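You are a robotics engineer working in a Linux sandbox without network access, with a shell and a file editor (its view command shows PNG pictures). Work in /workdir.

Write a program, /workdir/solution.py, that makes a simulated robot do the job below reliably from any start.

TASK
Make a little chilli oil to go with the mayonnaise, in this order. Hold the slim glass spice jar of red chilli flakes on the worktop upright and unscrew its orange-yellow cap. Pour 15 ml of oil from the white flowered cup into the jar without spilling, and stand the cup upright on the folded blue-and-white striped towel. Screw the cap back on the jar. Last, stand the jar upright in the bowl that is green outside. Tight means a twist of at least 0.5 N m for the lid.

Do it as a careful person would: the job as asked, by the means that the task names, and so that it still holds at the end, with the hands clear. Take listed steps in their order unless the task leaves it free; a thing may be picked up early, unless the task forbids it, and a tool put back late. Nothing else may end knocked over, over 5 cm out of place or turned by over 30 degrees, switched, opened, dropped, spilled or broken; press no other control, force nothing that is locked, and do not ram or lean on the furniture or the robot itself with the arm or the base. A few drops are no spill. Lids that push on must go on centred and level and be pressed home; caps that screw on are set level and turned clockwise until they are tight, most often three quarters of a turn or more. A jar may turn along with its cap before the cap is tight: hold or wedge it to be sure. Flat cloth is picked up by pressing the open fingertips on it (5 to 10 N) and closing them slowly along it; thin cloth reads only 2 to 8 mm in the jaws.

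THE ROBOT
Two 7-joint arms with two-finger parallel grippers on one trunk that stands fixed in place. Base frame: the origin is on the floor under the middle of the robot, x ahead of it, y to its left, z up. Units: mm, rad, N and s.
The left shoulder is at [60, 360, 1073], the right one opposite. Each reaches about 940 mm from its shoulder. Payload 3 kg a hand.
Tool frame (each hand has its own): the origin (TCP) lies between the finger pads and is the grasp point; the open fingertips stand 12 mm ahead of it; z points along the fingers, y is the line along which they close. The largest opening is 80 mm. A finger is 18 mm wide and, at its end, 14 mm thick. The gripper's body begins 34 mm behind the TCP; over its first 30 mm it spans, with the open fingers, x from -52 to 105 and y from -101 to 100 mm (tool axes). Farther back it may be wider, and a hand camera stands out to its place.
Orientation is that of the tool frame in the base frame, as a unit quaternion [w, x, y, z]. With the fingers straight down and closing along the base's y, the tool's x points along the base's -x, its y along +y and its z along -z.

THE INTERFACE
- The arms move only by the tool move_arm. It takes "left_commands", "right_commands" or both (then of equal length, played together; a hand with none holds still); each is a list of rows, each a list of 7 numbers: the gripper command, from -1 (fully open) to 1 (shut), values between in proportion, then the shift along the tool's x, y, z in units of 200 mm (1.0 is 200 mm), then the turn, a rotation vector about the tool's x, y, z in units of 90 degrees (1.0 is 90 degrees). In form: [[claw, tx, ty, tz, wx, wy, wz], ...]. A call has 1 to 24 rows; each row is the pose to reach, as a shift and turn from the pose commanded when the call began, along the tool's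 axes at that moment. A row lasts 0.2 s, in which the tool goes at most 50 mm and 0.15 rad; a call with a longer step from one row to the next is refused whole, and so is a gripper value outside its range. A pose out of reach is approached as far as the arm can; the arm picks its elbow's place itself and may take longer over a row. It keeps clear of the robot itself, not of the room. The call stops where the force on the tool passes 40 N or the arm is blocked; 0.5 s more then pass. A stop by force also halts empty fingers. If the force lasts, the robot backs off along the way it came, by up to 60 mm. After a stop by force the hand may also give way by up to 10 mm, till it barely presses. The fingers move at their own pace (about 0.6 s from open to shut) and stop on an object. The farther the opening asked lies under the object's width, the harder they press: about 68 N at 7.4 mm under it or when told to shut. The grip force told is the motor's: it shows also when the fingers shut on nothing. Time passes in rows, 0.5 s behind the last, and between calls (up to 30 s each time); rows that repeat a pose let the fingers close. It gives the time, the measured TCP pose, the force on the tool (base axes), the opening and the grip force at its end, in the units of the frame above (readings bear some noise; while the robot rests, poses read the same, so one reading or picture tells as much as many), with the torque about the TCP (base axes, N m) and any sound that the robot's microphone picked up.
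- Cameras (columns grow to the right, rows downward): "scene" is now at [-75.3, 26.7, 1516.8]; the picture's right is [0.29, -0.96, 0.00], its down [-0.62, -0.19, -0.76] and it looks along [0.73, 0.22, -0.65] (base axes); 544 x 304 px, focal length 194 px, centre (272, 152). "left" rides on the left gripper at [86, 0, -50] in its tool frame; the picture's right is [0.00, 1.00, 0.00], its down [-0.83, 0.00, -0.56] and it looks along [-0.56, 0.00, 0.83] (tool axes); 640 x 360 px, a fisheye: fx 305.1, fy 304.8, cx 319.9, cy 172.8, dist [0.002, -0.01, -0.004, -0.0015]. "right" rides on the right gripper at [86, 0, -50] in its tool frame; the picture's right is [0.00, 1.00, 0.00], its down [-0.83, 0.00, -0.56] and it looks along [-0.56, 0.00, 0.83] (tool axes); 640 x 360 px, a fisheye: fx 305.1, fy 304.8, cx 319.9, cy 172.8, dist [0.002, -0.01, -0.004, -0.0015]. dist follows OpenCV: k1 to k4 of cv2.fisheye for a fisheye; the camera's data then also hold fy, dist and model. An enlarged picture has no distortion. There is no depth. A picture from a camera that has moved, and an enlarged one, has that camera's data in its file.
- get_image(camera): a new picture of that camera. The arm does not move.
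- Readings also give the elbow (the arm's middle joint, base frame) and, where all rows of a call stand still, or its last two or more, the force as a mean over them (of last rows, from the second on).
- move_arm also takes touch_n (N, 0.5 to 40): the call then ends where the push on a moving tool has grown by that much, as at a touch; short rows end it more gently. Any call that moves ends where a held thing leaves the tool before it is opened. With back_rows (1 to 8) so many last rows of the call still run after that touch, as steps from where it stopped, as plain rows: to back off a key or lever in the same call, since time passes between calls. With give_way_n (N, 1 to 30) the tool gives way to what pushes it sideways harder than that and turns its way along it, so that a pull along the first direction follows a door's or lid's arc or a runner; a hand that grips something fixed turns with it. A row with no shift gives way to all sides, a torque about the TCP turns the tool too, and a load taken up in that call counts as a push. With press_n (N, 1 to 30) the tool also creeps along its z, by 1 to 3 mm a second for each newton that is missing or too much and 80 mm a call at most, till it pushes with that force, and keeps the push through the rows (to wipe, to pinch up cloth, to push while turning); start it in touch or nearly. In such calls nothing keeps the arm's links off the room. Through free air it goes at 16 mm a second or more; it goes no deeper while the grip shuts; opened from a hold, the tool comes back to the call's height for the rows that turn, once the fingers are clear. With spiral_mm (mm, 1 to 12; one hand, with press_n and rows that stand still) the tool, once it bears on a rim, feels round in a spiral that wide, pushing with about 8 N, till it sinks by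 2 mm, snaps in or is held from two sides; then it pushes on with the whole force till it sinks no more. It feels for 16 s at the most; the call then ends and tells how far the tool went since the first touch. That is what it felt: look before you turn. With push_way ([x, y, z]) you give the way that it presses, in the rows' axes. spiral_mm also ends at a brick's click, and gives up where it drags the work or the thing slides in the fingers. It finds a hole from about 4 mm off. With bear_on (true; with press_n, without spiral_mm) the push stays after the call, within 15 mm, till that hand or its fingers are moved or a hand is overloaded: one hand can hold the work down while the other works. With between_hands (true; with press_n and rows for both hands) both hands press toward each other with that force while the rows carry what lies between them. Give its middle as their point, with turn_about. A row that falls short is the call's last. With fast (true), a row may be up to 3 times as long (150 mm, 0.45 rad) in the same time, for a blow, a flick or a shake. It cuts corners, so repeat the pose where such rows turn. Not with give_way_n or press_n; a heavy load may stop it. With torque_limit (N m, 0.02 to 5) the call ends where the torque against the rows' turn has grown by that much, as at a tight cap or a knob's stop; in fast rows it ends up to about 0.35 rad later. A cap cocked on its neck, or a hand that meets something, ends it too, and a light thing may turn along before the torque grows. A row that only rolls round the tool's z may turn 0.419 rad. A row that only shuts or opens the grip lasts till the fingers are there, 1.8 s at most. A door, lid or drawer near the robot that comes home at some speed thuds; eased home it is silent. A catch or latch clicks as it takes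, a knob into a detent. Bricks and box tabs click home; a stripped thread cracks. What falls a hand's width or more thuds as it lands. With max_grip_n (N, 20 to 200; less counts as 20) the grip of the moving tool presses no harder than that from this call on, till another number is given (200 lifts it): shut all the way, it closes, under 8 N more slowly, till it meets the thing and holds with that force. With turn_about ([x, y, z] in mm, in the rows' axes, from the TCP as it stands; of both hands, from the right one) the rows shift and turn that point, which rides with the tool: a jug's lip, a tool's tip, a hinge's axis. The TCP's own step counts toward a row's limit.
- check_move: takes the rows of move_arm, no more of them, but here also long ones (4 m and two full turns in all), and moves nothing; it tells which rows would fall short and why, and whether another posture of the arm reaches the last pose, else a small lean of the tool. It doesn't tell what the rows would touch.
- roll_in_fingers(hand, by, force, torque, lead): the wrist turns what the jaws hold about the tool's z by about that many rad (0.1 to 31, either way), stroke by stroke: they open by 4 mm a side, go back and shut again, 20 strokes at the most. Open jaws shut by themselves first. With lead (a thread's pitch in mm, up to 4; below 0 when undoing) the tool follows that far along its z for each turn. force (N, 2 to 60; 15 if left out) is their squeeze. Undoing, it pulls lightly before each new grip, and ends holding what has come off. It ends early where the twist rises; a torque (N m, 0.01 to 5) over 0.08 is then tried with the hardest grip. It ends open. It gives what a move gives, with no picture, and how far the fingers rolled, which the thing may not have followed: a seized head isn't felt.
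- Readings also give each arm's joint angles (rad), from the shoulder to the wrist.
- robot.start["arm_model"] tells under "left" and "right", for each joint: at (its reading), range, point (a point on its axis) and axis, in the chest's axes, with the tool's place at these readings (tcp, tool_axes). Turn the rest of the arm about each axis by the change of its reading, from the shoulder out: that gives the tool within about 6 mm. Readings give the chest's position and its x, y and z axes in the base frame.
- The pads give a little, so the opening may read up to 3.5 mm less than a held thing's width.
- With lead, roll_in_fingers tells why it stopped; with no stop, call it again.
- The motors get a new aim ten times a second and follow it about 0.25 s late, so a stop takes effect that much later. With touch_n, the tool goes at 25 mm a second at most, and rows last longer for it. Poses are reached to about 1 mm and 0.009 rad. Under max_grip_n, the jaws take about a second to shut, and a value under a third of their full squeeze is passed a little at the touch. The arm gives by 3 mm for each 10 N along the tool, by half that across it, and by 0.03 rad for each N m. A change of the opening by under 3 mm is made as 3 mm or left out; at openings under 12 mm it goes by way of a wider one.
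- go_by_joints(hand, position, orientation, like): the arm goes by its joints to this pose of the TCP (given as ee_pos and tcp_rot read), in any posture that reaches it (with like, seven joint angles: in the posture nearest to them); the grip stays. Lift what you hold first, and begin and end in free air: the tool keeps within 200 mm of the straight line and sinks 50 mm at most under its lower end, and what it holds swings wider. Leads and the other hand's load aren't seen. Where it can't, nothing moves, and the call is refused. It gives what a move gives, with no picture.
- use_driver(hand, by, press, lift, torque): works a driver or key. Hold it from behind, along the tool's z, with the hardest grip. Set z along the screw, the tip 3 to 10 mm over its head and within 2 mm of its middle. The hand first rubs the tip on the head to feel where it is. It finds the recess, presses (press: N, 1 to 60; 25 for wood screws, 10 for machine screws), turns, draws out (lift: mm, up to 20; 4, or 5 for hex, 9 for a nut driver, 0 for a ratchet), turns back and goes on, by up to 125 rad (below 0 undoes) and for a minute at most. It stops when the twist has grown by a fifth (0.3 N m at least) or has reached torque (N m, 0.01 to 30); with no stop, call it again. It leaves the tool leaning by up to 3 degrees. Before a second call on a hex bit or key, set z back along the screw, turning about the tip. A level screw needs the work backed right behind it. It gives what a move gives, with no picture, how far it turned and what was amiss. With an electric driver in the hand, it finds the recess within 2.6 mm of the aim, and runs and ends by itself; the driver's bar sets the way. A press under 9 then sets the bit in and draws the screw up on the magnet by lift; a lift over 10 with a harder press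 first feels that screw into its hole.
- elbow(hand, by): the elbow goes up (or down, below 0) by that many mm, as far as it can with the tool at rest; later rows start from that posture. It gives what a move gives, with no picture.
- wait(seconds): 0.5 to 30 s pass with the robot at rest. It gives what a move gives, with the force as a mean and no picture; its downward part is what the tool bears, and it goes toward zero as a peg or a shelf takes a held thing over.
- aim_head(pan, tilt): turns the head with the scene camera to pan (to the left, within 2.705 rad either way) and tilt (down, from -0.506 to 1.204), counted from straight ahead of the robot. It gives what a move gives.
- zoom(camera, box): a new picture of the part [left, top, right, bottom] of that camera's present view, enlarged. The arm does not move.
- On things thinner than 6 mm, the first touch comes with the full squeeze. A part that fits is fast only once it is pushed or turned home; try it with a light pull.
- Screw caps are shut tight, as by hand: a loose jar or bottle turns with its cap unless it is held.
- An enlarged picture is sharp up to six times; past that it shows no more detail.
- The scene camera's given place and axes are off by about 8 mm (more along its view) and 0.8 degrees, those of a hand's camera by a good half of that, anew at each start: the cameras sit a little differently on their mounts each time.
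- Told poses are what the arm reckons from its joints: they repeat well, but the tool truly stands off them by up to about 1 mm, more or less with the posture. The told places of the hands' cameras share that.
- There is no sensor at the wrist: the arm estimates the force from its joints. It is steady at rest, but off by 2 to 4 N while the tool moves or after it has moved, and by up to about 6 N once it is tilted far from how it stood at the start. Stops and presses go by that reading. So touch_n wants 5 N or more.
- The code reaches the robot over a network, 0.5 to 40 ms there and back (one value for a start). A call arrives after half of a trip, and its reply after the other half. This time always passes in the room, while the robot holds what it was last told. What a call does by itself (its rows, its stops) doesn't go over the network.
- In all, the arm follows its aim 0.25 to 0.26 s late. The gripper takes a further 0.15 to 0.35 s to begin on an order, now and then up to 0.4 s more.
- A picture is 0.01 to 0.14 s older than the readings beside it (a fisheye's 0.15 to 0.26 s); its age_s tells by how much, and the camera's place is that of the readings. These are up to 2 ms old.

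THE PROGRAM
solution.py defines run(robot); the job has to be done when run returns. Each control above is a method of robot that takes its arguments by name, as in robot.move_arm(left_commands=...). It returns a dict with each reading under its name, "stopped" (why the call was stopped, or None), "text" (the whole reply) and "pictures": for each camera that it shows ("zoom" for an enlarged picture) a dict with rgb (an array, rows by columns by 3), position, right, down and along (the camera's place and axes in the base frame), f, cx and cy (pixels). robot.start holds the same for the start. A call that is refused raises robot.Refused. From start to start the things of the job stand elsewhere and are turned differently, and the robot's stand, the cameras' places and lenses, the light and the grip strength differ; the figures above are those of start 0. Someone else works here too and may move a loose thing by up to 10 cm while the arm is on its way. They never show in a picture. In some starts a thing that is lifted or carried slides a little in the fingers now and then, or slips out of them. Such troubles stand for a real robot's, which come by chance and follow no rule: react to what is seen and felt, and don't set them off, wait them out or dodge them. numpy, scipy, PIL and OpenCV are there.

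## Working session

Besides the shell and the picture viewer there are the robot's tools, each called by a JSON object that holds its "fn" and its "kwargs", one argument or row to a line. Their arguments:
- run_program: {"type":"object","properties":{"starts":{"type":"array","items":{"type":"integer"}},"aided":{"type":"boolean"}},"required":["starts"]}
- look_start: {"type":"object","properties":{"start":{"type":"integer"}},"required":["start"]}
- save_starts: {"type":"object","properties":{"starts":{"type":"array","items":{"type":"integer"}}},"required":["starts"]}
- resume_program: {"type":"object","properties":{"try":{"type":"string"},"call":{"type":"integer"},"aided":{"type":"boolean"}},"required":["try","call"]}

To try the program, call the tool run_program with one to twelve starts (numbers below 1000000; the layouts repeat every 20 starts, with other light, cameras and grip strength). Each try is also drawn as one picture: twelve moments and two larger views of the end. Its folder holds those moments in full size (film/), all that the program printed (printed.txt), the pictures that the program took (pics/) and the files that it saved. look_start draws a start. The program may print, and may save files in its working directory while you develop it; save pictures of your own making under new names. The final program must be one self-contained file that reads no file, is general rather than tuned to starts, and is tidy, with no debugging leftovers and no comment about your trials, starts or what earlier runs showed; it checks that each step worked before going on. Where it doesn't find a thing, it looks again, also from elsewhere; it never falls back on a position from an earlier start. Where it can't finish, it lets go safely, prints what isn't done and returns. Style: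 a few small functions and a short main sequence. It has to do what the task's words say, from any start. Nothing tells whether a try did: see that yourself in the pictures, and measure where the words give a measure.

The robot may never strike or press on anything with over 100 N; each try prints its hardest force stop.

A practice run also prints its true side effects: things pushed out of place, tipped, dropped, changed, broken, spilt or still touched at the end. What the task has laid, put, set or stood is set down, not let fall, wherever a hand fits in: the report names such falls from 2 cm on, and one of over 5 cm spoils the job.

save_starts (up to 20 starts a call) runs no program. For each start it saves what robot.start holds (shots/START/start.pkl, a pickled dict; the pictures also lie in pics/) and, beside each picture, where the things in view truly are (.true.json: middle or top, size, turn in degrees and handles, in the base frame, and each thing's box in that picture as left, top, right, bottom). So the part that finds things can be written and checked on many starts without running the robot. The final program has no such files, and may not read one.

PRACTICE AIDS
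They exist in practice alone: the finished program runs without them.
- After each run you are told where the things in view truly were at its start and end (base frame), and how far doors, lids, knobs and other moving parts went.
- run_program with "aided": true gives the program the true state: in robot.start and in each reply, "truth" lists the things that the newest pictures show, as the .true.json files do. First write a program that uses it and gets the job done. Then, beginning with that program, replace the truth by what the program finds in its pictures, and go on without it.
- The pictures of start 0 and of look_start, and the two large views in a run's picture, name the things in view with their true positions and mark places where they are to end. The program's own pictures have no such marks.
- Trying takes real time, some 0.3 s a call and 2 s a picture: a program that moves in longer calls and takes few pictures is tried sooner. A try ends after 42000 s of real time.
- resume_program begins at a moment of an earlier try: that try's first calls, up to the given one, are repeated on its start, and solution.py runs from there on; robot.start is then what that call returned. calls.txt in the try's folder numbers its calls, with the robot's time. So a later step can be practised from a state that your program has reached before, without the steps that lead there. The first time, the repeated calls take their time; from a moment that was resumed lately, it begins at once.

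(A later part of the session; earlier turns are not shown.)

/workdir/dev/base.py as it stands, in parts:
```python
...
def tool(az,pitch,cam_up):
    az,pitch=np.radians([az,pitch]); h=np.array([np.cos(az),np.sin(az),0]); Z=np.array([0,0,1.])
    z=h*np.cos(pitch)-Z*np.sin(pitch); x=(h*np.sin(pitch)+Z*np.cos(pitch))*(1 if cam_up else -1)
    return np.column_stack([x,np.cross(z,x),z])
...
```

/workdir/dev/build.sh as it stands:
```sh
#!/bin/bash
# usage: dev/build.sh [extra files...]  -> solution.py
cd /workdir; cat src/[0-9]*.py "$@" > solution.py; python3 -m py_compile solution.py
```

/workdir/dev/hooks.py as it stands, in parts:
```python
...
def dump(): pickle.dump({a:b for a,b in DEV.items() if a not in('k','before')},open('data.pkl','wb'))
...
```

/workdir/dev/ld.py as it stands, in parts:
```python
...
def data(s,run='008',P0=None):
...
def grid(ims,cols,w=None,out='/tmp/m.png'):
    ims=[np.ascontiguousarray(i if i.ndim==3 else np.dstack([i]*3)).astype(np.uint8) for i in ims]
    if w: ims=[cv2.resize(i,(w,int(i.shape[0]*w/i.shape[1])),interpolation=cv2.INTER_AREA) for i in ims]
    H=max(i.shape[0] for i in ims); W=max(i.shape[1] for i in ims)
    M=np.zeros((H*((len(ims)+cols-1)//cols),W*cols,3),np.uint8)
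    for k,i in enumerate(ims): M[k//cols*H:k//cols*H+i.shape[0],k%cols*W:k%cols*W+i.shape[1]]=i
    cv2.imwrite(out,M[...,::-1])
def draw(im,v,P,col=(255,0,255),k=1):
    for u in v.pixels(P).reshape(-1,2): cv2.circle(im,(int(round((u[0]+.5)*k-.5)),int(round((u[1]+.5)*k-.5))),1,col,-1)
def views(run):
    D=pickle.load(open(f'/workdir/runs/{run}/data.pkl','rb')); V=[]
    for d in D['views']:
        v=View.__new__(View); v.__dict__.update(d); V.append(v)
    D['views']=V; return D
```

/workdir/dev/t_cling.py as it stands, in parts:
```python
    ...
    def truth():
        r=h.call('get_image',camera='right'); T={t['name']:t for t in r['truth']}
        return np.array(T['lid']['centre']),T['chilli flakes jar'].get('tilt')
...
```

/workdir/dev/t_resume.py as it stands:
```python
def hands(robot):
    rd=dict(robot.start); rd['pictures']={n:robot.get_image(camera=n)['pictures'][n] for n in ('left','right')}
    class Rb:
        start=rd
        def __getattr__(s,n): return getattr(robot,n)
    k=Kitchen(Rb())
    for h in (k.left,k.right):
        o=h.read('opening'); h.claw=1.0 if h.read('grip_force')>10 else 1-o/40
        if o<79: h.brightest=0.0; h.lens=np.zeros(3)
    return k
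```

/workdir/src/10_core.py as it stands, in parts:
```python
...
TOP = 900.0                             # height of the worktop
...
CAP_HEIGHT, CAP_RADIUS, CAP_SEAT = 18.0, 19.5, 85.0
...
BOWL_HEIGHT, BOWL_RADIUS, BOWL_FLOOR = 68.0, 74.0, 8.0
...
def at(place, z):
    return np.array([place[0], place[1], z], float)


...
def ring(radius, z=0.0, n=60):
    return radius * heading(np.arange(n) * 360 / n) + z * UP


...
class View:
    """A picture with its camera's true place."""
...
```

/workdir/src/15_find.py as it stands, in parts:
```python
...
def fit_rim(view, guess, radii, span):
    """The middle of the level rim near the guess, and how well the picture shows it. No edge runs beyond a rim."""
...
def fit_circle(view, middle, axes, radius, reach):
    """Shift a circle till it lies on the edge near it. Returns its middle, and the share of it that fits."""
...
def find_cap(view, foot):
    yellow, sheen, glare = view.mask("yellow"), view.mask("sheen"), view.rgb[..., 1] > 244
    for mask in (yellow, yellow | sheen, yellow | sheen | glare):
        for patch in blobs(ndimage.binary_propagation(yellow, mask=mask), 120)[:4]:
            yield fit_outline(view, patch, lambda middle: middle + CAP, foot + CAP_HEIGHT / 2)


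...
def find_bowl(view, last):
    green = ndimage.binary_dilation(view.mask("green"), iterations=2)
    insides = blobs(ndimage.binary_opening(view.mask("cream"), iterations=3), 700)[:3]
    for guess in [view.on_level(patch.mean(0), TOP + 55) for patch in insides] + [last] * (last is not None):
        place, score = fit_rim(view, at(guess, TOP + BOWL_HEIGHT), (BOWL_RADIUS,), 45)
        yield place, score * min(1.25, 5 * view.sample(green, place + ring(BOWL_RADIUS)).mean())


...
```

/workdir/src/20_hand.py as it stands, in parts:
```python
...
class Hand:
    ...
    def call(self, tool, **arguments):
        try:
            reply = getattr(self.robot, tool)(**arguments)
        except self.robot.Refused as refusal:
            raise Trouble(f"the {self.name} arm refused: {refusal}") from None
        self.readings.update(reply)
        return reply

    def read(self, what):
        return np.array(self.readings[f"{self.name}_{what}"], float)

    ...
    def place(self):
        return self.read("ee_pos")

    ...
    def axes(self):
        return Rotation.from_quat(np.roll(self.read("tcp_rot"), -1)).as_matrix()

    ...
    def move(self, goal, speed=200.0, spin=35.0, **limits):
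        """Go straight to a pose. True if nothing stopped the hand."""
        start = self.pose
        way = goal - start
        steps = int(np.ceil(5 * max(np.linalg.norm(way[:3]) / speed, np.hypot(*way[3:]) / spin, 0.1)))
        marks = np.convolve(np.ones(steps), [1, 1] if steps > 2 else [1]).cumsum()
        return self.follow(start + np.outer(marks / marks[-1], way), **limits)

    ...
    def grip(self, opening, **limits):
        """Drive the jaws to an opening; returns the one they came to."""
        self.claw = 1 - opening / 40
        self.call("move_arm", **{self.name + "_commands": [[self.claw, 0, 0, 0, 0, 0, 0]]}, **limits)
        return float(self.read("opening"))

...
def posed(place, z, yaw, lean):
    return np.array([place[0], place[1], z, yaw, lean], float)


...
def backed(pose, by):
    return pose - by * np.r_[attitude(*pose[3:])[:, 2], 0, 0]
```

{"fn": "run_program", "kwargs": {
  "starts": [1209,2311,3412,4514,5617,6719]
}}

```text
start 1209: the program ran to its end; ended at 510 s after 293 calls; force stops 0; side effects: none; picture: runs/053_start1209/film.png
truly, at the start (base frame, mm): chilli flakes jar middle [671.0, 88.0, 950.0], turned -118.0 degrees; flowered cup middle [462.0, 12.0, 943.0], turned 30.0 degrees; folded tea towel middle [449.0, 365.0, 908.0], turned 150.0 degrees; dip bowl top [461.0, -377.0, 908.0], turned 50.0 degrees; blender turbo key middle [795.0, -354.0, 1203.0], slid to -0.0 (shut 0.0, open 2.0); stick blender middle [819.0, -346.0, 1171.0], turned -70.0 degrees; blender shaft middle [770.0, -363.0, 1000.0], turned -70.0 degrees; lid middle [671.0, 88.0, 994.0], turned -118.0 degrees; blending beaker middle [743.0, -373.0, 977.0], turned -90.0 degrees; green bowl middle [461.0, -377.0, 934.0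], turned 50.0 degrees; kitchen scale tare button middle [784.0, 105.0, 919.0], slid to -0.0 (shut 0.0, open 2.0); blender cord middle [909.0, -269.0, 957.0]; kettle lid middle [1026.0, 414.0, 1115.0], turned to -0.0 degrees (shut 0.0, open 82.0); kitchen scale middle [870.0, 160.0, 909.0], turned -90.0 degrees
truly, at the end (base frame, mm): chilli flakes jar middle [460.0, -377.0, 958.0], turned -159.0 degrees; flowered cup middle [447.0, 374.0, 959.0], turned 18.0 degrees; folded tea towel middle [449.0, 365.0, 908.0], turned 150.0 degrees; dip bowl top [461.0, -377.0, 908.0], turned 50.0 degrees; lid middle [460.0, -377.0, 1002.0], turned -35.0 degrees; green bowl middle [461.0, -377.0, 934.0], turned 50.0 degrees; blender turbo key middle [795.0, -354.0, 1203.0], slid to -0.0 (shut 0.0, open 2.0); blender on key middle [801.0, -352.0, 1227.0], slid to -0.0 (shut 0.0, open 2.0); stick blender middle [819.0, -346.0, 1171.0], turned -70.0 degrees; blender shaft middle [770.0, -363.0, 1000.0], turned -70.0 degrees; blending beaker middle [743.0, -373.0, 977.0], turned -90.0 degrees; speed dial middle [832.0, -341.0, 1269.0], turned to 0.0 degrees (shut 0.0, open 160.0)
truly, parts that move: blender turbo key slides from 0 (shut) to 2 (open) mm: -0 at the start, -0 to -0 on the way, -0 at the end; kitchen scale tare button slides from 0 (shut) to 2 (open) mm: -0 at the start, -0 to -0 on the way, -0 at the end; kettle lid turns from 0 (shut) to 82 (open) degrees: -0 at the start, -0 to -0 on the way, -0 at the end; socket switch turns from -9 (shut) to 9 (open) degrees: 9 at the start, 9 to 9 on the way, 9 at the end; kettle switch turns from 0 (shut) to 14 (open) degrees: 0 at the start, 0 to 0 on the way, 0 at the end; blender on key slides from 0 (shut) to 2 (open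) mm: -0 at the start, -0 to -0 on the way, -0 at the end; top drawer slides from 0 (shut) to 475 (open) mm: 0 at the start, 0 to 0 on the way, 0 at the end; speed dial turns from 0 (shut) to 160 (open) degrees: 0 at the start, 0 to 0 on the way, 0 at the end
Poured 14.6 ml of oil, by the level in the cup.
All done.

start 2311: the program ran to its end; ended at 603 s after 369 calls; force stops 0; side effects: none; picture: runs/053_start2311/film.png
truly, at the start (base frame, mm): chilli flakes jar middle [699.0, 275.0, 950.0], turned -132.0 degrees; flowered cup middle [547.0, 114.0, 943.0], turned -77.0 degrees; folded tea towel middle [498.0, 491.0, 908.0], turned -43.0 degrees; dip bowl top [552.0, -242.0, 908.0], turned 160.0 degrees; green bowl middle [552.0, -242.0, 934.0], turned 160.0 degrees; blender turbo key middle [845.0, -304.0, 1203.0], slid to -0.0 (shut 0.0, open 2.0); stick blender middle [869.0, -296.0, 1171.0], turned -70.0 degrees; speed dial middle [882.0, -291.0, 1269.0], turned to 0.0 degrees (shut 0.0, open 160.0); lid middle [699.0, 275.0, 994.0], turned -132.0 degrees
truly, at the end (base frame, mm): chilli flakes jar middle [552.0, -241.0, 958.0], turned 168.0 degrees; flowered cup middle [509.0, 472.0, 959.0], turned -22.0 degrees; folded tea towel middle [498.0, 491.0, 908.0], turned -43.0 degrees; dip bowl top [552.0, -242.0, 908.0], turned 160.0 degrees; lid middle [552.0, -241.0, 1002.0], turned -68.0 degrees; green bowl middle [552.0, -242.0, 934.0], turned 160.0 degrees
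truly, parts that move: blender turbo key slides from 0 (shut) to 2 (open) mm: -0 at the start, -0 to -0 on the way, -0 at the end; speed dial turns from 0 (shut) to 160 (open) degrees: 0 at the start, 0 to 0 on the way, 0 at the end; kitchen scale tare button slides from 0 (shut) to 2 (open) mm: -0 at the start, -0 to -0 on the way, -0 at the end; top drawer slides from 0 (shut) to 475 (open) mm: 0 at the start, 0 to 0 on the way, 0 at the end; socket switch turns from -9 (shut) to 9 (open) degrees: 9 at the start, 9 to 9 on the way, 9 at the end; kettle switch turns from 0 (shut) to 14 (open) degrees: 0 at the start, 0 to 0 on the way, 0 at the end; kettle lid turns from 0 (shut) to 82 (open) degrees: -0 at the start, -0 to -0 on the way, -0 at the end; blender on key slides from 0 (shut) to 2 (open) mm: -0 at the start, -0 to -0 on the way, -0 at the end
Poured 14.5 ml of oil, by the level in the cup.
stand_jar_in_bowl: the jar slipped or met something
All done.

start 3412: the program ran to its end; ended at 559 s after 355 calls; force stops 0; side effects: none; picture: runs/053_start3412/film.png
truly, at the start (base frame, mm): chilli flakes jar middle [775.0, 26.0, 950.0], turned 65.0 degrees; flowered cup middle [741.0, -227.0, 943.0], turned -96.0 degrees; folded tea towel middle [736.0, 216.0, 908.0], turned -126.0 degrees; dip bowl top [619.0, -419.0, 908.0], turned -56.0 degrees; green bowl middle [619.0, -419.0, 934.0], turned -56.0 degrees; lid middle [775.0, 26.0, 994.0], turned 65.0 degrees
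truly, at the end (base frame, mm): chilli flakes jar middle [621.0, -422.0, 958.0], turned -2.0 degrees; flowered cup middle [733.0, 225.0, 959.0], turned -10.0 degrees; folded tea towel middle [736.0, 216.0, 908.0], turned -126.0 degrees; dip bowl top [619.0, -419.0, 908.0], turned -56.0 degrees; lid middle [621.0, -422.0, 1002.0], turned 119.0 degrees; green bowl middle [619.0, -419.0, 934.0], turned -56.0 degrees
truly, parts that move: kitchen scale tare button slides from 0 (shut) to 2 (open) mm: -0 at the start, -0 to -0 on the way, -0 at the end; socket switch turns from -9 (shut) to 9 (open) degrees: 9 at the start, 9 to 9 on the way, 9 at the end; kettle switch turns from 0 (shut) to 14 (open) degrees: 0 at the start, 0 to 0 on the way, 0 at the end; top drawer slides from 0 (shut) to 475 (open) mm: 0 at the start, 0 to 0 on the way, 0 at the end; second drawer slides from 0 (shut) to 475 (open) mm: 0 at the start, 0 to 0 on the way, 0 at the end; blender turbo key slides from 0 (shut) to 2 (open) mm: -0 at the start, -0 to -0 on the way, -0 at the end; blender on key slides from 0 (shut) to 2 (open) mm: -0 at the start, -0 to -0 on the way, -0 at the end; speed dial turns from 0 (shut) to 160 (open) degrees: 0 at the start, 0 to 0 on the way, 0 at the end
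Poured 14.6 ml of oil, by the level in the cup.
All done.

start 4514: the program ran to its end; ended at 614 s after 379 calls; force stops 0; side effects: none; picture: runs/053_start4514/film.png
truly, at the start (base frame, mm): chilli flakes jar middle [677.0, -17.0, 950.0], turned -9.0 degrees; flowered cup middle [644.0, -208.0, 943.0], turned -20.0 degrees; folded tea towel middle [522.0, 145.0, 908.0], turned 155.0 degrees; dip bowl top [555.0, -545.0, 908.0], turned 43.0 degrees; lid middle [677.0, -17.0, 994.0], turned -9.0 degrees; green bowl middle [555.0, -545.0, 934.0], turned 43.0 degrees; blender turbo key middle [845.0, -504.0, 1203.0], slid to -0.0 (shut 0.0, open 2.0); blender on key middle [851.0, -502.0, 1227.0], slid to -0.0 (shut 0.0, open 2.0); stick blender middle [869.0, -496.0, 1171.0], turned -70.0 degrees; blender shaft middle [820.0, -513.0, 1000.0], turned -70.0 degrees; blending beaker middle [793.0, -522.0, 977.0], turned -90.0 degrees
truly, at the end (base frame, mm): chilli flakes jar middle [546.0, -553.0, 958.0], turned -58.0 degrees; flowered cup middle [521.0, 144.0, 959.0], turned -2.0 degrees; folded tea towel middle [522.0, 145.0, 908.0], turned 155.0 degrees; dip bowl top [555.0, -545.0, 908.0], turned 43.0 degrees; lid middle [546.0, -553.0, 1002.0], turned 69.0 degrees; green bowl middle [555.0, -545.0, 934.0], turned 43.0 degrees; blender turbo key middle [845.0, -504.0, 1203.0], slid to -0.0 (shut 0.0, open 2.0); blender on key middle [851.0, -502.0, 1227.0], slid to -0.0 (shut 0.0, open 2.0)
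truly, parts that move: blender turbo key slides from 0 (shut) to 2 (open) mm: -0 at the start, -0 to -0 on the way, -0 at the end; blender on key slides from 0 (shut) to 2 (open) mm: -0 at the start, -0 to -0 on the way, -0 at the end; kitchen scale tare button slides from 0 (shut) to 2 (open) mm: -0 at the start, -0 to -0 on the way, -0 at the end; top drawer slides from 0 (shut) to 475 (open) mm: 0 at the start, 0 to 0 on the way, 0 at the end; socket switch turns from -9 (shut) to 9 (open) degrees: 9 at the start, 9 to 9 on the way, 9 at the end; second drawer slides from 0 (shut) to 475 (open) mm: 0 at the start, 0 to 0 on the way, 0 at the end; kettle switch turns from 0 (shut) to 14 (open) degrees: 0 at the start, 0 to 0 on the way, 0 at the end; kettle lid turns from 0 (shut) to 82 (open) degrees: -0 at the start, -0 to -0 on the way, -0 at the end
open_jar: the jar slipped or met something
Poured 13.6 ml of oil, by the level in the cup.
All done.

start 5617: the program ran to its end; ended at 551 s after 329 calls; force stops 0; side effects: none; picture: runs/053_start5617/film.png
truly, at the start (base frame, mm): chilli flakes jar middle [586.0, 113.0, 950.0], turned 126.0 degrees; flowered cup middle [377.0, -58.0, 943.0], turned -76.0 degrees; folded tea towel middle [543.0, 339.0, 908.0], turned 78.0 degrees; dip bowl top [455.0, -329.0, 908.0], turned 97.0 degrees; lid middle [586.0, 113.0, 994.0], turned 126.0 degrees; blender turbo key middle [745.0, -404.0, 1203.0], slid to -0.0 (shut 0.0, open 2.0); green bowl middle [455.0, -329.0, 934.0], turned 97.0 degrees; speed dial middle [782.0, -391.0, 1269.0], turned to 0.0 degrees (shut 0.0, open 160.0); stick blender middle [769.0, -396.0, 1171.0], turned -70.0 degrees
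truly, at the end (base frame, mm): chilli flakes jar middle [454.0, -332.0, 958.0], turned 80.0 degrees; flowered cup middle [551.0, 339.0, 959.0], turned -44.0 degrees; folded tea towel middle [543.0, 339.0, 908.0], turned 78.0 degrees; dip bowl top [455.0, -329.0, 908.0], turned 97.0 degrees; lid middle [454.0, -332.0, 1002.0], turned -154.0 degrees; green bowl middle [455.0, -329.0, 934.0], turned 97.0 degrees; blender turbo key middle [745.0, -404.0, 1203.0], slid to -0.0 (shut 0.0, open 2.0); blender on key middle [751.0, -402.0, 1227.0], slid to -0.0 (shut 0.0, open 2.0); stick blender middle [769.0, -396.0, 1171.0], turned -70.0 degrees; blender shaft middle [720.0, -413.0, 1000.0], turned -70.0 degrees; speed dial middle [782.0, -391.0, 1269.0], turned to 0.0 degrees (shut 0.0, open 160.0); blending beaker middle [693.0, -423.0, 977.0], turned -90.0 degrees
truly, parts that move: blender turbo key slides from 0 (shut) to 2 (open) mm: -0 at the start, -0 to -0 on the way, -0 at the end; speed dial turns from 0 (shut) to 160 (open) degrees: 0 at the start, 0 to 0 on the way, 0 at the end; kitchen scale tare button slides from 0 (shut) to 2 (open) mm: -0 at the start, -0 to -0 on the way, -0 at the end; socket switch turns from -9 (shut) to 9 (open) degrees: 9 at the start, 9 to 9 on the way, 9 at the end; kettle lid turns from 0 (shut) to 82 (open) degrees: -0 at the start, -0 to -0 on the way, -0 at the end; kettle switch turns from 0 (shut) to 14 (open) degrees: 0 at the start, 0 to 0 on the way, 0 at the end; top drawer slides from 0 (shut) to 475 (open) mm: 0 at the start, 0 to 0 on the way, 0 at the end; blender on key slides from 0 (shut) to 2 (open) mm: -0 at the start, -0 to -0 on the way, -0 at the end
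Poured 13.6 ml of oil, by the level in the cup.
All done.

start 6719: the program ran to its end; ended at 580 s after 336 calls; force stops 0; side effects: none; picture: runs/053_start6719/film.png
truly, at the start (base frame, mm): chilli flakes jar middle [579.0, 226.0, 950.0], turned 16.0 degrees; flowered cup middle [503.0, -54.0, 943.0], turned 68.0 degrees; folded tea towel middle [401.0, 349.0, 908.0], turned 48.0 degrees; dip bowl top [426.0, -434.0, 908.0], turned 72.0 degrees; lid middle [579.0, 226.0, 994.0], turned 16.0 degrees; speed dial middle [782.0, -391.0, 1269.0], turned to 0.0 degrees (shut 0.0, open 160.0); stick blender middle [769.0, -396.0, 1171.0], turned -70.0 degrees
truly, at the end (base frame, mm): chilli flakes jar middle [426.0, -436.0, 958.0], turned -42.0 degrees; flowered cup middle [397.0, 355.0, 959.0], turned 43.0 degrees; folded tea towel middle [401.0, 349.0, 908.0], turned 48.0 degrees; dip bowl top [426.0, -434.0, 908.0], turned 72.0 degrees; lid middle [426.0, -436.0, 1002.0], turned 79.0 degrees; green bowl middle [426.0, -434.0, 934.0], turned 72.0 degrees; blender turbo key middle [745.0, -404.0, 1203.0], slid to -0.0 (shut 0.0, open 2.0); blender on key middle [751.0, -402.0, 1227.0], slid to -0.0 (shut 0.0, open 2.0); stick blender middle [769.0, -396.0, 1171.0], turned -70.0 degrees; blender shaft middle [720.0, -413.0, 1000.0], turned -70.0 degrees; speed dial middle [782.0, -391.0, 1269.0], turned to 0.0 degrees (shut 0.0, open 160.0); blending beaker middle [693.0, -422.0, 977.0], turned -90.0 degrees
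truly, parts that move: speed dial turns from 0 (shut) to 160 (open) degrees: 0 at the start, 0 to 0 on the way, 0 at the end; kitchen scale tare button slides from 0 (shut) to 2 (open) mm: -0 at the start, -0 to -0 on the way, -0 at the end; socket switch turns from -9 (shut) to 9 (open) degrees: 9 at the start, 9 to 9 on the way, 9 at the end; blender turbo key slides from 0 (shut) to 2 (open) mm: -0 at the start, -0 to -0 on the way, -0 at the end; kettle lid turns from 0 (shut) to 82 (open) degrees: -0 at the start, -0 to -0 on the way, -0 at the end; kettle switch turns from 0 (shut) to 14 (open) degrees: 0 at the start, 0 to 0 on the way, 0 at the end; blender on key slides from 0 (shut) to 2 (open) mm: -0 at the start, -0 to -0 on the way, -0 at the end; top drawer slides from 0 (shut) to 475 (open) mm: 0 at the start, 0 to 0 on the way, 0 at the end
pour_oil: the cup slipped or met something
Poured 13.3 ml of oil, by the level in the cup.
All done.
```

View /workdir/runs/053_start4514/film.png

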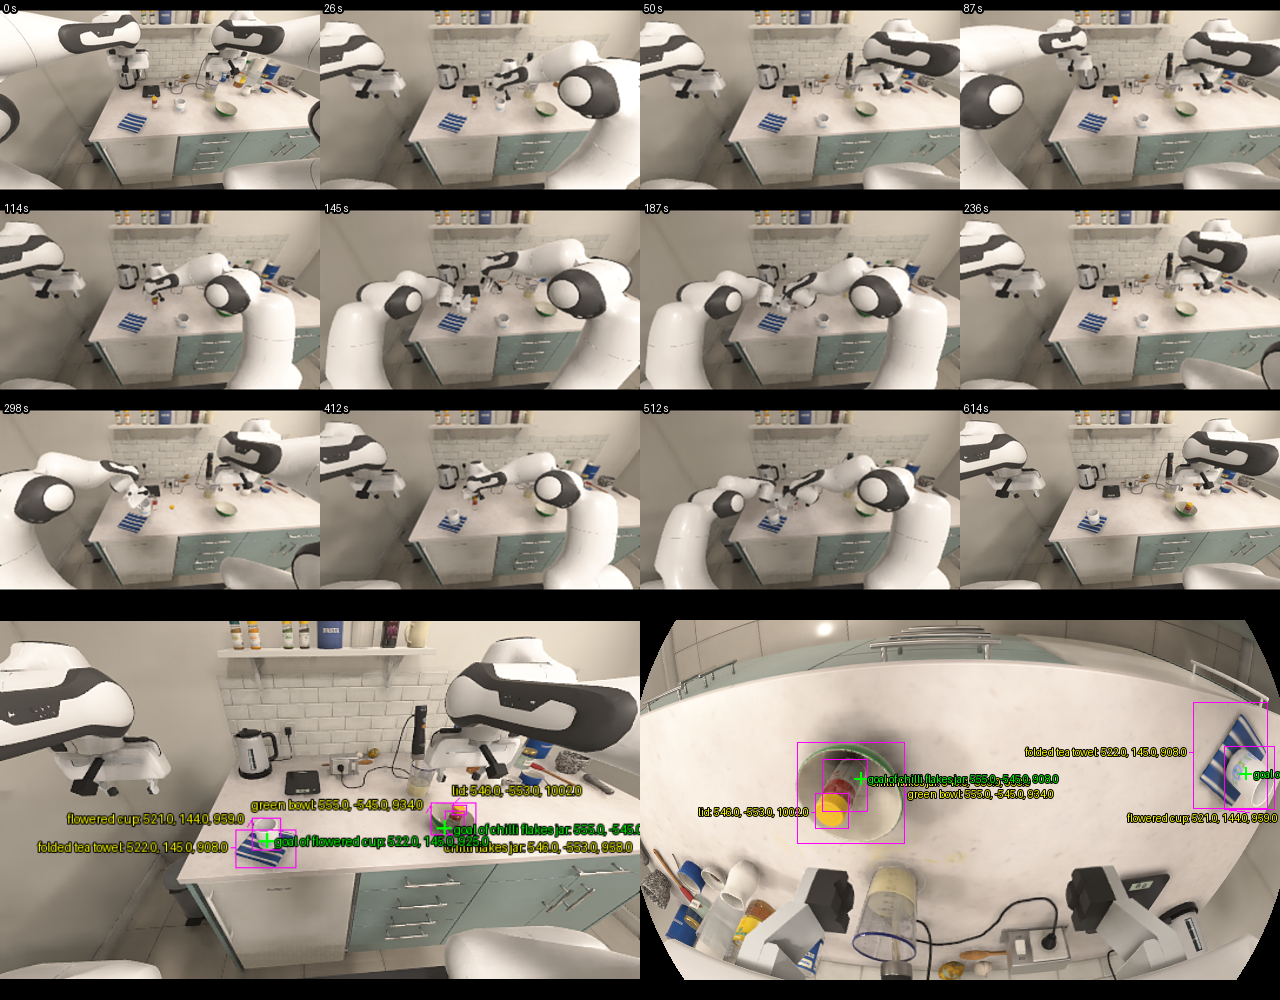

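```bash
cd /workdir; ls runs/053_start4514/pics | tail -8; tail -22 runs/053_start4514/calls.txt | tr '\n' ';'
```

```text
332_right.json
332_right.png
404_right.json
404_right.png
415_right.json
415_right.png
424_right.json
424_right.png
358 573.5 s get_image;359 574.8 s move_arm;360 576.6 s move_arm;361 578.6 s move_arm;362 580.9 s move_arm;363 582.5 s move_arm;364 584.3 s move_arm;365 589.6 s move_arm;366 592.9 s move_arm;367 595.2 s move_arm;368 598.5 s move_arm;369 598.5 s get_image;370 600.3 s move_arm;371 602.4 s move_arm;372 604.1 s move_arm;373 606.5 s move_arm;374 607.4 s move_arm;375 609.3 s move_arm;376 610.2 s move_arm;377 610.2 s get_image;378 611.5 s move_arm;379 613.8 s move_arm;
```

```bash
cd /workdir; cat > /tmp/a.py <<'E'
exec(open('dev/ld.py').read())
import json
def load(f):
    d=json.load(open(f+'.json')); d['rgb']=cv2.imread(f+'.png')[...,::-1].copy(); return View(d)
ims=[]
for run,true in (('053_start4514',(555,-545)),('053_start3412',(619,-419)),('053_start5617',(455,-329)),('053_start1209',(461,-377))):
    f=sorted(glob.glob(f'runs/{run}/pics/*_right.png'))[-2][:-4]
    v=load(f); im=v.rgb.copy()
    r=list(find_bowl(v,np.array([*true,968.])+[5,5,0])); print(run,f,[(p[:2]-true,round(s,2)) for p,s in r])
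    draw(im,v,max(r,key=lambda x:x[1])[0]+ring(BOWL_RADIUS)); ims.append(im)
grid(ims,2,640)
E
python3 /tmp/a.py
```

```text
053_start4514 runs/053_start4514/pics/415_right [(array([-6.3 , -1.05]), np.float64(0.5)), (array([-6.21, -1.08]), np.float64(0.5)), (array([181.6 ,  57.67]), np.float64(0.0)), (array([-4.35,  2.  ]), np.float64(0.42))]
053_start3412 runs/053_start3412/pics/389_right [(array([-1.98,  5.32]), np.float64(0.72)), (array([-1.98,  5.38]), np.float64(0.72))]
053_start5617 runs/053_start5617/pics/364_right [(array([ 1.07, -2.13]), np.float64(0.76)), (array([160.68, -40.22]), np.float64(0.01)), (array([118.35, -95.06]), np.float64(0.03)), (array([ 1.05, -2.12]), np.float64(0.76))]
053_start1209 runs/053_start1209/pics/327_right [(array([-4.29,  2.38]), np.float64(0.4)), (array([-2.65,  4.12]), np.float64(0.36)), (array([-3.3 ,  3.07]), np.float64(0.35))]
```

View /tmp/m.png

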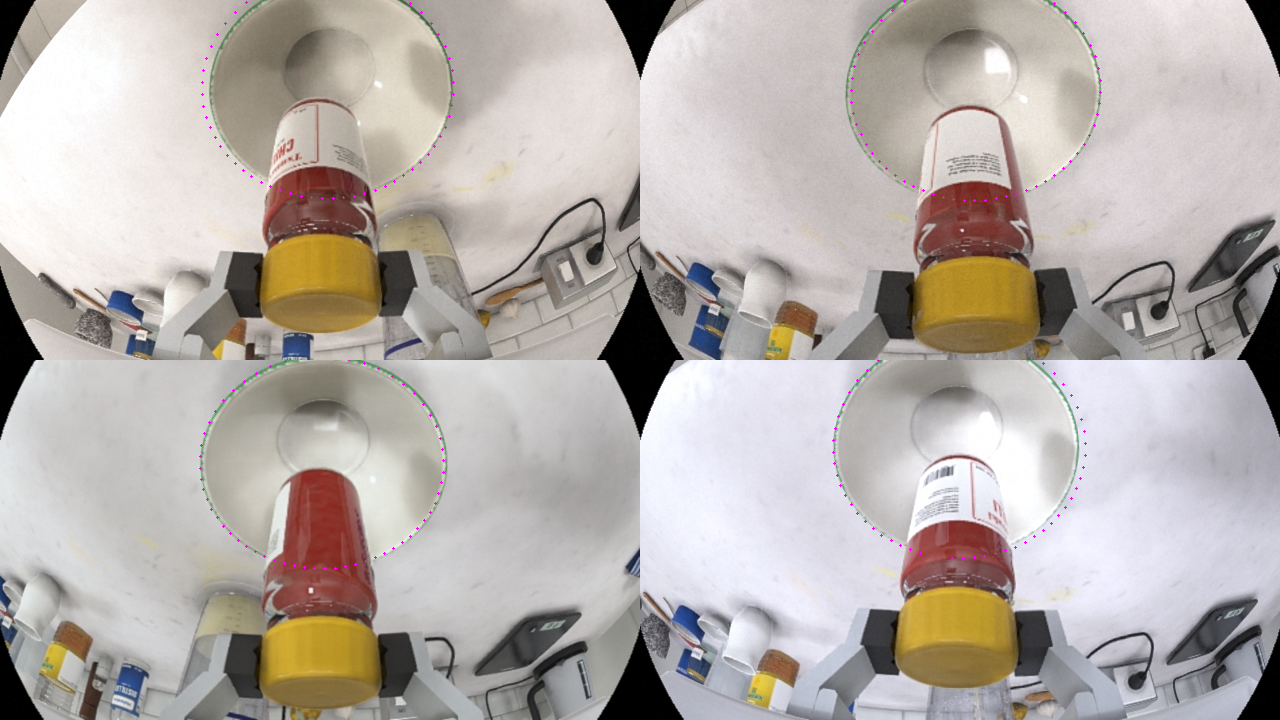

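```bash
cd /workdir; cat > /tmp/b.py <<'E'
exec(open('dev/ld.py').read())
B=[]
for f in sorted(glob.glob('runs/0[345]*/data.pkl')):
    run=f.split('/')[1]
    if run[:3] not in('034','035','041','052'): continue
    for v in views(run)['views']:
        if v.step=='stand_jar_in_bowl' and 30<v.opening<45 and 'bowl' in v.truth:
            v.__dict__.pop('edges',None); v.__dict__.pop('hsv',None); B.append((run,v.__dict__))
pickle.dump(B,open('/tmp/bowls.pkl','wb')); print(len(B))
E
python3 /tmp/b.py; cat > /tmp/a.py <<'E'
exec(open('dev/ld.py').read())
B=pickle.load(open('/tmp/bowls.pkl','rb'))
for run,d in B:
    v=View.__new__(View); v.__dict__.update(d); true=v.truth['bowl']
    p,s=max(find_bowl(v,at(true,968)+[5,5,0]),key=lambda x:x[1])
    out=[]
    for r in (71,72,73,74,75,76,77):
        q,sc=fit_rim(v,p,(r,),8); out.append('%.2f'%sc)
    q,share=fit_circle(v,p,np.eye(3),BOWL_RADIUS,8)
    print(run[4:],(p-true)[:2].round(0),round(s,2),' '.join(out),(q-at(true,968)).round(0),round(share,2))
E
python3 /tmp/a.py
```

```text
33
start160 [ 1. -0.] 0.77 0.57 0.61 0.65 0.60 0.72 0.70 0.43 [-1.  0.  3.] 0.71
start161 [-0. -1.] 0.83 0.52 0.64 0.63 0.67 0.64 0.63 0.38 [-1. -1.  0.] 0.55
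start163 [ 0. -1.] 0.85 0.56 0.63 0.67 0.65 0.67 0.60 0.42 [ 0. -1.  0.] 0.52
start165 [-1. -3.] 0.88 0.48 0.54 0.60 0.70 0.73 0.56 0.40 [-0. -3. -0.] 0.4
start166 [-1. -1.] 0.79 0.51 0.61 0.69 0.59 0.75 0.66 0.43 [-2. -1.  0.] 0.48
start168 [-0. -0.] 0.71 0.46 0.59 0.55 0.61 0.64 0.62 0.40 [ 0. -3. -0.] 0.48
start169 [-1. -1.] 0.78 0.43 0.53 0.58 0.58 0.61 0.70 0.44 [-0. -2.  0.] 0.43
start178 [-2. -3.] 0.89 0.49 0.66 0.70 0.71 0.70 0.52 0.38 [-2. -2. -0.] 0.51
start162 [-0.  0.] 0.73 0.48 0.57 0.58 0.58 0.55 0.62 0.33 [-0.  1.  2.] 0.6
start167 [ 1. -1.] 0.87 0.49 0.60 0.61 0.69 0.72 0.70 0.39 [ 0. -1.  1.] 0.46
start170 [ 1. -0.] 0.78 0.49 0.51 0.57 0.62 0.63 0.38 0.33 [0. 1. 1.] 0.52
start171 [ 0. -3.] 0.77 0.48 0.59 0.59 0.62 0.64 0.68 0.43 [-1. -1. -0.] 0.45
start172 [-0. -1.] 0.89 0.51 0.59 0.63 0.71 0.67 0.68 0.44 [-1. -1.  1.] 0.48
start173 [ 0. -2.] 0.74 0.50 0.50 0.56 0.55 0.63 0.67 0.34 [-0. -2.  1.] 0.54
start174 [-0. -2.] 0.81 0.51 0.61 0.65 0.58 0.65 0.47 0.31 [ 0. -2. -0.] 0.61
start175 [-1. -1.] 0.85 0.48 0.54 0.62 0.68 0.67 0.60 0.36 [-1. -1.  0.] 0.54
start176 [-1. -3.] 0.84 0.49 0.63 0.66 0.67 0.72 0.61 0.41 [-0. -3.  0.] 0.5
start177 [-1. -2.] 0.79 0.54 0.58 0.55 0.61 0.73 0.58 0.41 [-1. -1.  2.] 0.67
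start179 [-0. -3.] 0.87 0.56 0.56 0.60 0.69 0.67 0.34 0.37 [ 0. -2. -1.] 0.63
start181 [-1.  0.] 0.9 0.47 0.61 0.62 0.72 0.73 0.68 0.41 [-1.  1. -0.] 0.53
start184 [1. 2.] 0.78 0.48 0.58 0.66 0.54 0.71 0.70 0.48 [-1. -0.  2.] 0.52
start188 [-0. -2.] 0.83 0.46 0.53 0.61 0.65 0.65 0.62 0.40 [-0. -2.  0.] 0.29
start190 [-2. -1.] 0.95 0.56 0.62 0.64 0.76 0.76 0.45 0.31 [-2. -0. -0.] 0.45
start193 [-1. -1.] 0.75 0.48 0.57 0.61 0.60 0.60 0.45 0.35 [ 1. -2.  1.] 0.52
start195 [-1. -2.] 0.77 0.41 0.52 0.64 0.61 0.68 0.69 0.39 [ 0. -2.  1.] 0.49
start196 [-1. -0.] 0.88 0.45 0.57 0.63 0.66 0.75 0.72 0.34 [-0. -0.  1.] 0.5
start198 [-0. -1.] 0.81 0.43 0.52 0.54 0.65 0.67 0.58 0.39 [ 0. -1. -0.] 0.47
start180 [ 0. -3.] 0.82 0.52 0.59 0.57 0.65 0.65 0.55 0.37 [-1. -2.  2.] 0.5
start182 [2. 2.] 0.72 0.47 0.50 0.53 0.57 0.60 0.68 0.37 [ 0. -1.  3.] 0.47
start183 [ 2. -0.] 0.83 0.42 0.55 0.53 0.52 0.65 0.61 0.42 [ 2. -0.  1.] 0.48
start185 [-1. -2.] 0.88 0.51 0.60 0.59 0.70 0.73 0.67 0.44 [-1. -2.  0.] 0.54
start186 [ 0. -1.] 0.89 0.52 0.56 0.64 0.71 0.71 0.66 0.39 [-1. -1.  0.] 0.53
start187 [ 1. -1.] 0.71 0.37 0.45 0.51 0.57 0.58 0.66 0.40 [-0. -1.  1.] 0.44
```

```bash
cd /workdir; cp solution.py dev/clean_053.py; bash dev/build.sh dev/hooks.py
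```

```text
(no output)
```

{"fn": "run_program", "kwargs": {
  "starts": [4514],
  "aided": true
}}

```text
start 4514: the program ran to its end; ended at 602 s after 370 calls; force stops 0; side effects: none; picture: runs/054_start4514/film.png
truly, at the start (base frame, mm): chilli flakes jar middle [677.0, -17.0, 950.0], turned -9.0 degrees; flowered cup middle [644.0, -208.0, 943.0], turned -20.0 degrees; folded tea towel middle [522.0, 145.0, 908.0], turned 155.0 degrees; dip bowl top [555.0, -545.0, 908.0], turned 43.0 degrees; lid middle [677.0, -17.0, 994.0], turned -9.0 degrees; green bowl middle [555.0, -545.0, 934.0], turned 43.0 degrees; blender turbo key middle [845.0, -504.0, 1203.0], slid to -0.0 (shut 0.0, open 2.0); blender on key middle [851.0, -502.0, 1227.0], slid to -0.0 (shut 0.0, open 2.0); stick blender middle [869.0, -496.0, 1171.0], turned -70.0 degrees; blender shaft middle [820.0, -513.0, 1000.0], turned -70.0 degrees; blending beaker middle [793.0, -522.0, 977.0], turned -90.0 degrees
truly, at the end (base frame, mm): chilli flakes jar middle [554.0, -546.0, 958.0], turned -59.0 degrees; flowered cup middle [522.0, 143.0, 959.0], turned -3.0 degrees; folded tea towel middle [522.0, 145.0, 908.0], turned 155.0 degrees; dip bowl top [555.0, -545.0, 908.0], turned 43.0 degrees; lid middle [554.0, -546.0, 1003.0], turned 71.0 degrees; green bowl middle [555.0, -545.0, 934.0], turned 43.0 degrees
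truly, parts that move: blender turbo key slides from 0 (shut) to 2 (open) mm: -0 at the start, -0 to -0 on the way, -0 at the end; blender on key slides from 0 (shut) to 2 (open) mm: -0 at the start, -0 to -0 on the way, -0 at the end; kitchen scale tare button slides from 0 (shut) to 2 (open) mm: -0 at the start, -0 to -0 on the way, -0 at the end; top drawer slides from 0 (shut) to 475 (open) mm: 0 at the start, 0 to 0 on the way, 0 at the end; socket switch turns from -9 (shut) to 9 (open) degrees: 9 at the start, 9 to 9 on the way, 9 at the end; second drawer slides from 0 (shut) to 475 (open) mm: 0 at the start, 0 to 0 on the way, 0 at the end; kettle switch turns from 0 (shut) to 14 (open) degrees: 0 at the start, 0 to 0 on the way, 0 at the end; kettle lid turns from 0 (shut) to 82 (open) degrees: -0 at the start, -0 to -0 on the way, -0 at the end
Poured 17.2 ml of oil, by the level in the cup.
stand_jar_in_bowl: the jar slipped or met something
t 602 depths [20.71, 20.73, 15.42]
All done.
```

```bash
cd /workdir; cat > /tmp/a.py <<'E'
exec(open('dev/ld.py').read())
import json
V=views('054_start4514')['views']; v0=[v for v in V if v.hand=='right'][-2]; print('lens',v0.lens,v0.tcp)
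ims=[]
for f in sorted(glob.glob('runs/053_start4514/pics/*_right.png'))[-3:]:
    f=f[:-4]; d=json.load(open(f+'.json')); d['rgb']=cv2.imread(f+'.png')[...,::-1].copy()
    cam=np.column_stack([d[k] for k in('right','down','along')]); tool=cam@np.array([[0,1,0],[-.83,0,-.56],[-.56,0,.83]])
    v=View(d,tool@v0.lens); im=v.rgb.copy()
    print(f,'tcp',np.array(d['position'])-tool@[86,0,-50])
    r=list(find_bowl(v,np.array([560,-540,968.]))); print([(p[:2]-(555,-545),round(s,2)) for p,s in r])
    print([(p,round(s,2)) for p,s in find_cap(v,TOP+CAP_SEAT+8)][:2])
    draw(im,v,max(r,key=lambda x:x[1])[0]+ring(BOWL_RADIUS)); ims.append(im)
grid(ims,2,640)
E
python3 /tmp/a.py
```

```text
lens [-2.27 -0.13 -5.46] [ 552.7 -553.6 1082.6]
runs/053_start4514/pics/404_right tcp [ 654.03  -23.26 1056.57]
[(array([-41.55, -41.55]), np.float64(0.0))]
[(array([ 653.42,  -22.08, 1002.  ]), np.float64(0.61)), (array([ 942.37, -280.88, 1002.  ]), np.float64(-0.7))]
runs/053_start4514/pics/415_right tcp [ 553.38 -552.7  1082.34]
[(array([-0.51, -2.53]), np.float64(0.82)), (array([-0.04, -2.68]), np.float64(0.84)), (array([130.79,  62.39]), np.float64(0.04)), (array([-0.05, -2.7 ]), np.float64(0.84))]
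[(array([ 690.82, -607.76, 1002.  ]), np.float64(-1.99)), (array([ 690.82, -607.76, 1002.  ]), np.float64(-1.99))]
runs/053_start4514/pics/424_right tcp [ 547.46 -544.34 1063.22]
[(array([-2.28, -1.31]), np.float64(0.98)), (array([-111.5 , -137.98]), np.float64(0.0)), (array([-2.5 , -1.23]), np.float64(0.98))]
[(array([ 545.48, -552.8 , 1002.  ]), np.float64(0.91)), (array([ 830.38, -823.07, 1002.  ]), np.float64(-1.95))]
```

```bash
cd /workdir; cat > dev/t_cling.py <<'E'

def run(robot):
    k=hands(robot); h=k.right
    def show(tag):
        r=h.call('get_image',camera='right'); T={t['name']:t for t in r['truth']}
        j=T['chilli flakes jar']; print(tag,np.round(h.pose,1).tolist(),h.read('opening'),j['centre'],T['lid']['centre'],j.get('tilt'),j['yaw'],h.read('wrist_force'))
    show('start')
    if h.read('opening')<45: h.grip(53); show('open')
    p=h.pose
    for d in (4,8,12,20,30):
        h.move(backed(p,d)); show(d)
E
bash dev/build.sh dev/t_resume.py dev/t_cling.py
```

```text
(no output)
```

{"fn": "resume_program", "kwargs": {
  "try": "053_start4514",
  "call": 373,
  "aided": true
}}

```text
start 4514: the program ran to its end; ended at 613 s after 15 calls; force stops 0; side effects: none; picture: runs/055_start4514/film.png
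truly, at the start (base frame, mm): chilli flakes jar middle [677.0, -17.0, 950.0], turned -9.0 degrees; flowered cup middle [644.0, -208.0, 943.0], turned -20.0 degrees; folded tea towel middle [522.0, 145.0, 908.0], turned 155.0 degrees; dip bowl top [555.0, -545.0, 908.0], turned 43.0 degrees; lid middle [677.0, -17.0, 994.0], turned -9.0 degrees; green bowl middle [555.0, -545.0, 934.0], turned 43.0 degrees; blender turbo key middle [845.0, -504.0, 1203.0], slid to -0.0 (shut 0.0, open 2.0); blender on key middle [851.0, -502.0, 1227.0], slid to -0.0 (shut 0.0, open 2.0); stick blender middle [869.0, -496.0, 1171.0], turned -70.0 degrees; blender shaft middle [820.0, -513.0, 1000.0], turned -70.0 degrees; blending beaker middle [793.0, -522.0, 977.0], turned -90.0 degrees
truly, at the end (base frame, mm): chilli flakes jar middle [552.0, -555.0, 958.0], turned -58.0 degrees; flowered cup middle [521.0, 144.0, 959.0], turned -2.0 degrees; folded tea towel middle [522.0, 145.0, 908.0], turned 155.0 degrees; dip bowl top [555.0, -545.0, 908.0], turned 43.0 degrees; lid middle [552.0, -555.0, 1002.0], turned 69.0 degrees; green bowl middle [555.0, -545.0, 934.0], turned 43.0 degrees; blending beaker middle [793.0, -522.0, 977.0], turned -90.0 degrees; blender shaft middle [820.0, -513.0, 1000.0], turned -70.0 degrees; top drawer middle [629.0, -435.0, 780.0], slid to 0.0 (shut 0.0, open 475.0); stick blender middle [869.0, -496.0, 1171.0], turned -70.0 degrees; speed dial middle [882.0, -491.0, 1269.0], turned to 0.0 degrees (shut 0.0, open 160.0); second drawer middle [629.0, -435.0, 636.0], slid to 0.0 (shut 0.0, open 475.0); blender cord middle [959.0, -419.0, 957.0]
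truly, parts that move: blender turbo key slides from 0 (shut) to 2 (open) mm: -0 at the start, -0 to -0 on the way, -0 at the end; blender on key slides from 0 (shut) to 2 (open) mm: -0 at the start, -0 to -0 on the way, -0 at the end; kitchen scale tare button slides from 0 (shut) to 2 (open) mm: -0 at the start, -0 to -0 on the way, -0 at the end; top drawer slides from 0 (shut) to 475 (open) mm: 0 at the start, 0 to 0 on the way, 0 at the end; socket switch turns from -9 (shut) to 9 (open) degrees: 9 at the start, 9 to 9 on the way, 9 at the end; second drawer slides from 0 (shut) to 475 (open) mm: 0 at the start, 0 to 0 on the way, 0 at the end; kettle switch turns from 0 (shut) to 14 (open) degrees: 0 at the start, 0 to 0 on the way, 0 at the end; kettle lid turns from 0 (shut) to 82 (open) degrees: -0 at the start, -0 to -0 on the way, -0 at the end
start [554.6, -547.8, 1003.4, 158.5, -6.9] 39.1 [555.0, -548.0, 958.0] [555.0, -548.0, 1003.0] 0 -58.0 [ 0.1 -1.7  0.4]
open [554.7, -547.8, 1003.4, 158.5, -6.9] 53.0 [553.0, -554.0, 958.0] [552.0, -554.0, 1003.0] 1 -58.0 [ 0.3 -1.5  0.6]
4 [554.6, -547.7, 1006.7, 158.6, -7.1] 53.0 [552.0, -555.0, 961.0] [552.0, -554.0, 1006.0] 0 -58.0 [-0.6 -2.  -1.3]
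8 [553.3, -547.8, 1012.3, 158.6, -7.2] 53.0 [552.0, -555.0, 958.0] [552.0, -555.0, 1003.0] 0 -58.0 [-0.9 -0.7  0.5]
12 [553.4, -546.6, 1014.5, 158.6, -6.5] 53.0 [553.0, -555.0, 958.0] [553.0, -554.0, 1003.0] 1 -58.0 [ 0.7 -0.6  0. ]
20 [552.4, -546.9, 1023.9, 158.5, -7.0] 53.2 [552.0, -555.0, 958.0] [553.0, -555.0, 1003.0] 0 -58.0 [-1.1 -2.   1.7]
30 [550.8, -546.5, 1032.8, 158.5, -7.1] 53.0 [552.0, -555.0, 958.0] [552.0, -555.0, 1002.0] 0 -58.0 [ 0.  -1.5  0.2]
```

```bash
cd /workdir; cat > /tmp/a.py <<'E'
import re,glob,numpy as np,collections
R=collections.defaultdict(list)
for f in sorted(glob.glob('/workdir/runs/0[2-5]*/log.txt')):
    run=f.split('/')[3]
    if int(run[:3])<23: continue
    L=open(f).read().split('\n'); step=''
    for i,l in enumerate(L):
        if l.startswith('====='): step=l[6:]
        if 'let_go/grip' in l and i and 'set_down' in L[i-1]:
            m=re.search(r'\[([^\]]*)\] op ([\d.]+)',L[i-1]); p=np.array(m.group(1).split(),float); op=float(m.group(2))
            if not 30<op<45: continue
            what='cap' if 'lay_cap' in l or 'put_cap' in l else 'jar'
            kind=re.search(r'(\w+)/let_go',l).group(1)
            for l2 in L[i:i+6]:
                m=re.search(r"'cap': array\(\[([^\]]*)\]",l2)
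                if m:
                    c=np.array(m.group(1).replace(',',' ').split(),float); a=np.radians(p[3]); d=c[:2]-p[:2]
                    R[kind].append((run,round(d@[np.sin(a),-np.cos(a)],1),round(d@[np.cos(a),np.sin(a)],1),p[2],p[4])); break
for k,v in R.items():
    a=np.array([x[1:3] for x in v]); print(k,len(v),np.median(abs(a),0),[x for x in v if abs(x[1])>3 or abs(x[2])>4])
E
python3 /tmp/a.py | sed 's/np.float64//g'
```

```text
shift 66 [0.75 0.75] []
lay_cap_down 70 [0.45 0.7 ] [('025_start100', (5.4), (-1.9), (915.1), (0.2)), ('031_start118', (4.3), (0.1), (915.4), (-0.1)), ('034_start160', (4.1), (-0.3), (915.5), (0.1)), ('041_start181', (-4.8), (-1.8), (915.2), (0.1)), ('041_start195', (-5.7), (-0.9), (915.3), (-0.2)), ('052_start182', (6.7), (0.9), (915.6), (-7.2)), ('052_start183', (6.7), (-0.3), (915.5), (-6.9)), ('052_start187', (5.3), (-0.3), (915.1), (-7.0))]
put_cap_on 67 [0.6 0.6] [('024_start110', (5.7), (0.7), (1004.0), (0.3)), ('024_start112', (-3.8), (1.4), (1003.3), (-0.1)), ('024_start118', (-5.2), (1.5), (1003.9), (0.1)), ('025_start112', (8.3), (0.5), (1003.8), (-0.0)), ('031_start100', (-7.7), (-1.2), (1003.8), (0.0)), ('031_start144', (-6.2), (-1.1), (1003.6), (0.4)), ('034_start169', (-5.3), (1.0), (1003.4), (0.4)), ('034_start178', (-6.7), (-0.6), (1003.2), (-0.1)), ('035_start162', (4.9), (0.6), (1003.7), (-0.2)), ('035_start171', (-6.6), (-0.9), (1003.2), (-0.0)), ('041_start181', (-6.3), (-0.4), (1003.8), (0.0)), ('041_start184', (-9.6), (0.5), (1004.0), (-0.0)), ('052_start183', (-6.2), (-0.4), (1003.8), (-6.9))]
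stand_jar_in_bowl 67 [0.6 0.7] [('035_start175', (-20.7), (-0.4), (1003.0), (0.2)), ('041_start184', (-21.7), (0.9), (1003.9), (-0.0))]
stand_jar_up 5 [0.8 1.4] [('031_start140', (24.8), (-89.0), (970.5), (84.2))]
```

```bash
cd /workdir; cat > dev/t_cling.py <<'E'

def run(robot):
    k=hands(robot); h=k.right
    def truth():
        r=h.call('get_image',camera='right'); T={t['name']:t for t in r['truth']}
        return np.array(T['lid']['centre']),T['lid']['yaw']
    p0=h.pose
    rng=np.random.default_rng(3)
    c,_=truth(); bias=at(p0[:3]-c,0); print(p0,c,bias); bias=np.clip(bias,-.7,.7)
    out=[]; bad=0
    for i in range(500):
        dz=rng.uniform(-5.5,3.5); lean=rng.choice([0,-7,-15])
        if abs(dz)<0.9: continue
        q=posed(c+bias+[*rng.uniform(-1,1,2),0],996+dz,p0[3]+rng.uniform(-12,12),lean)
        h.move(q); z=h.place[2]; op=h.grip(0); h.grip(53)
        c,y=truth(); off=(c+bias-h.place)@h.axes[:,1]
        out.append((round(z,1),int(lean),round((y-q[3])%360),round(off),op)); bad=bad+1 if abs(off)>4 else 0
        if bad==4: break
    print(len(out),'events',[tuple(map(float,o)) for o in out if abs(o[3])>=3])
    a=np.array(out); print(np.histogram(a[:,0],np.arange(990,1001))[0],[round(a[(a[:,0]>z)&(a[:,0]<z+1),4].mean(),1) for z in (990,991,992,993,997)])
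E
bash dev/build.sh dev/t_resume.py dev/t_cling.py
```

```text
(no output)
```

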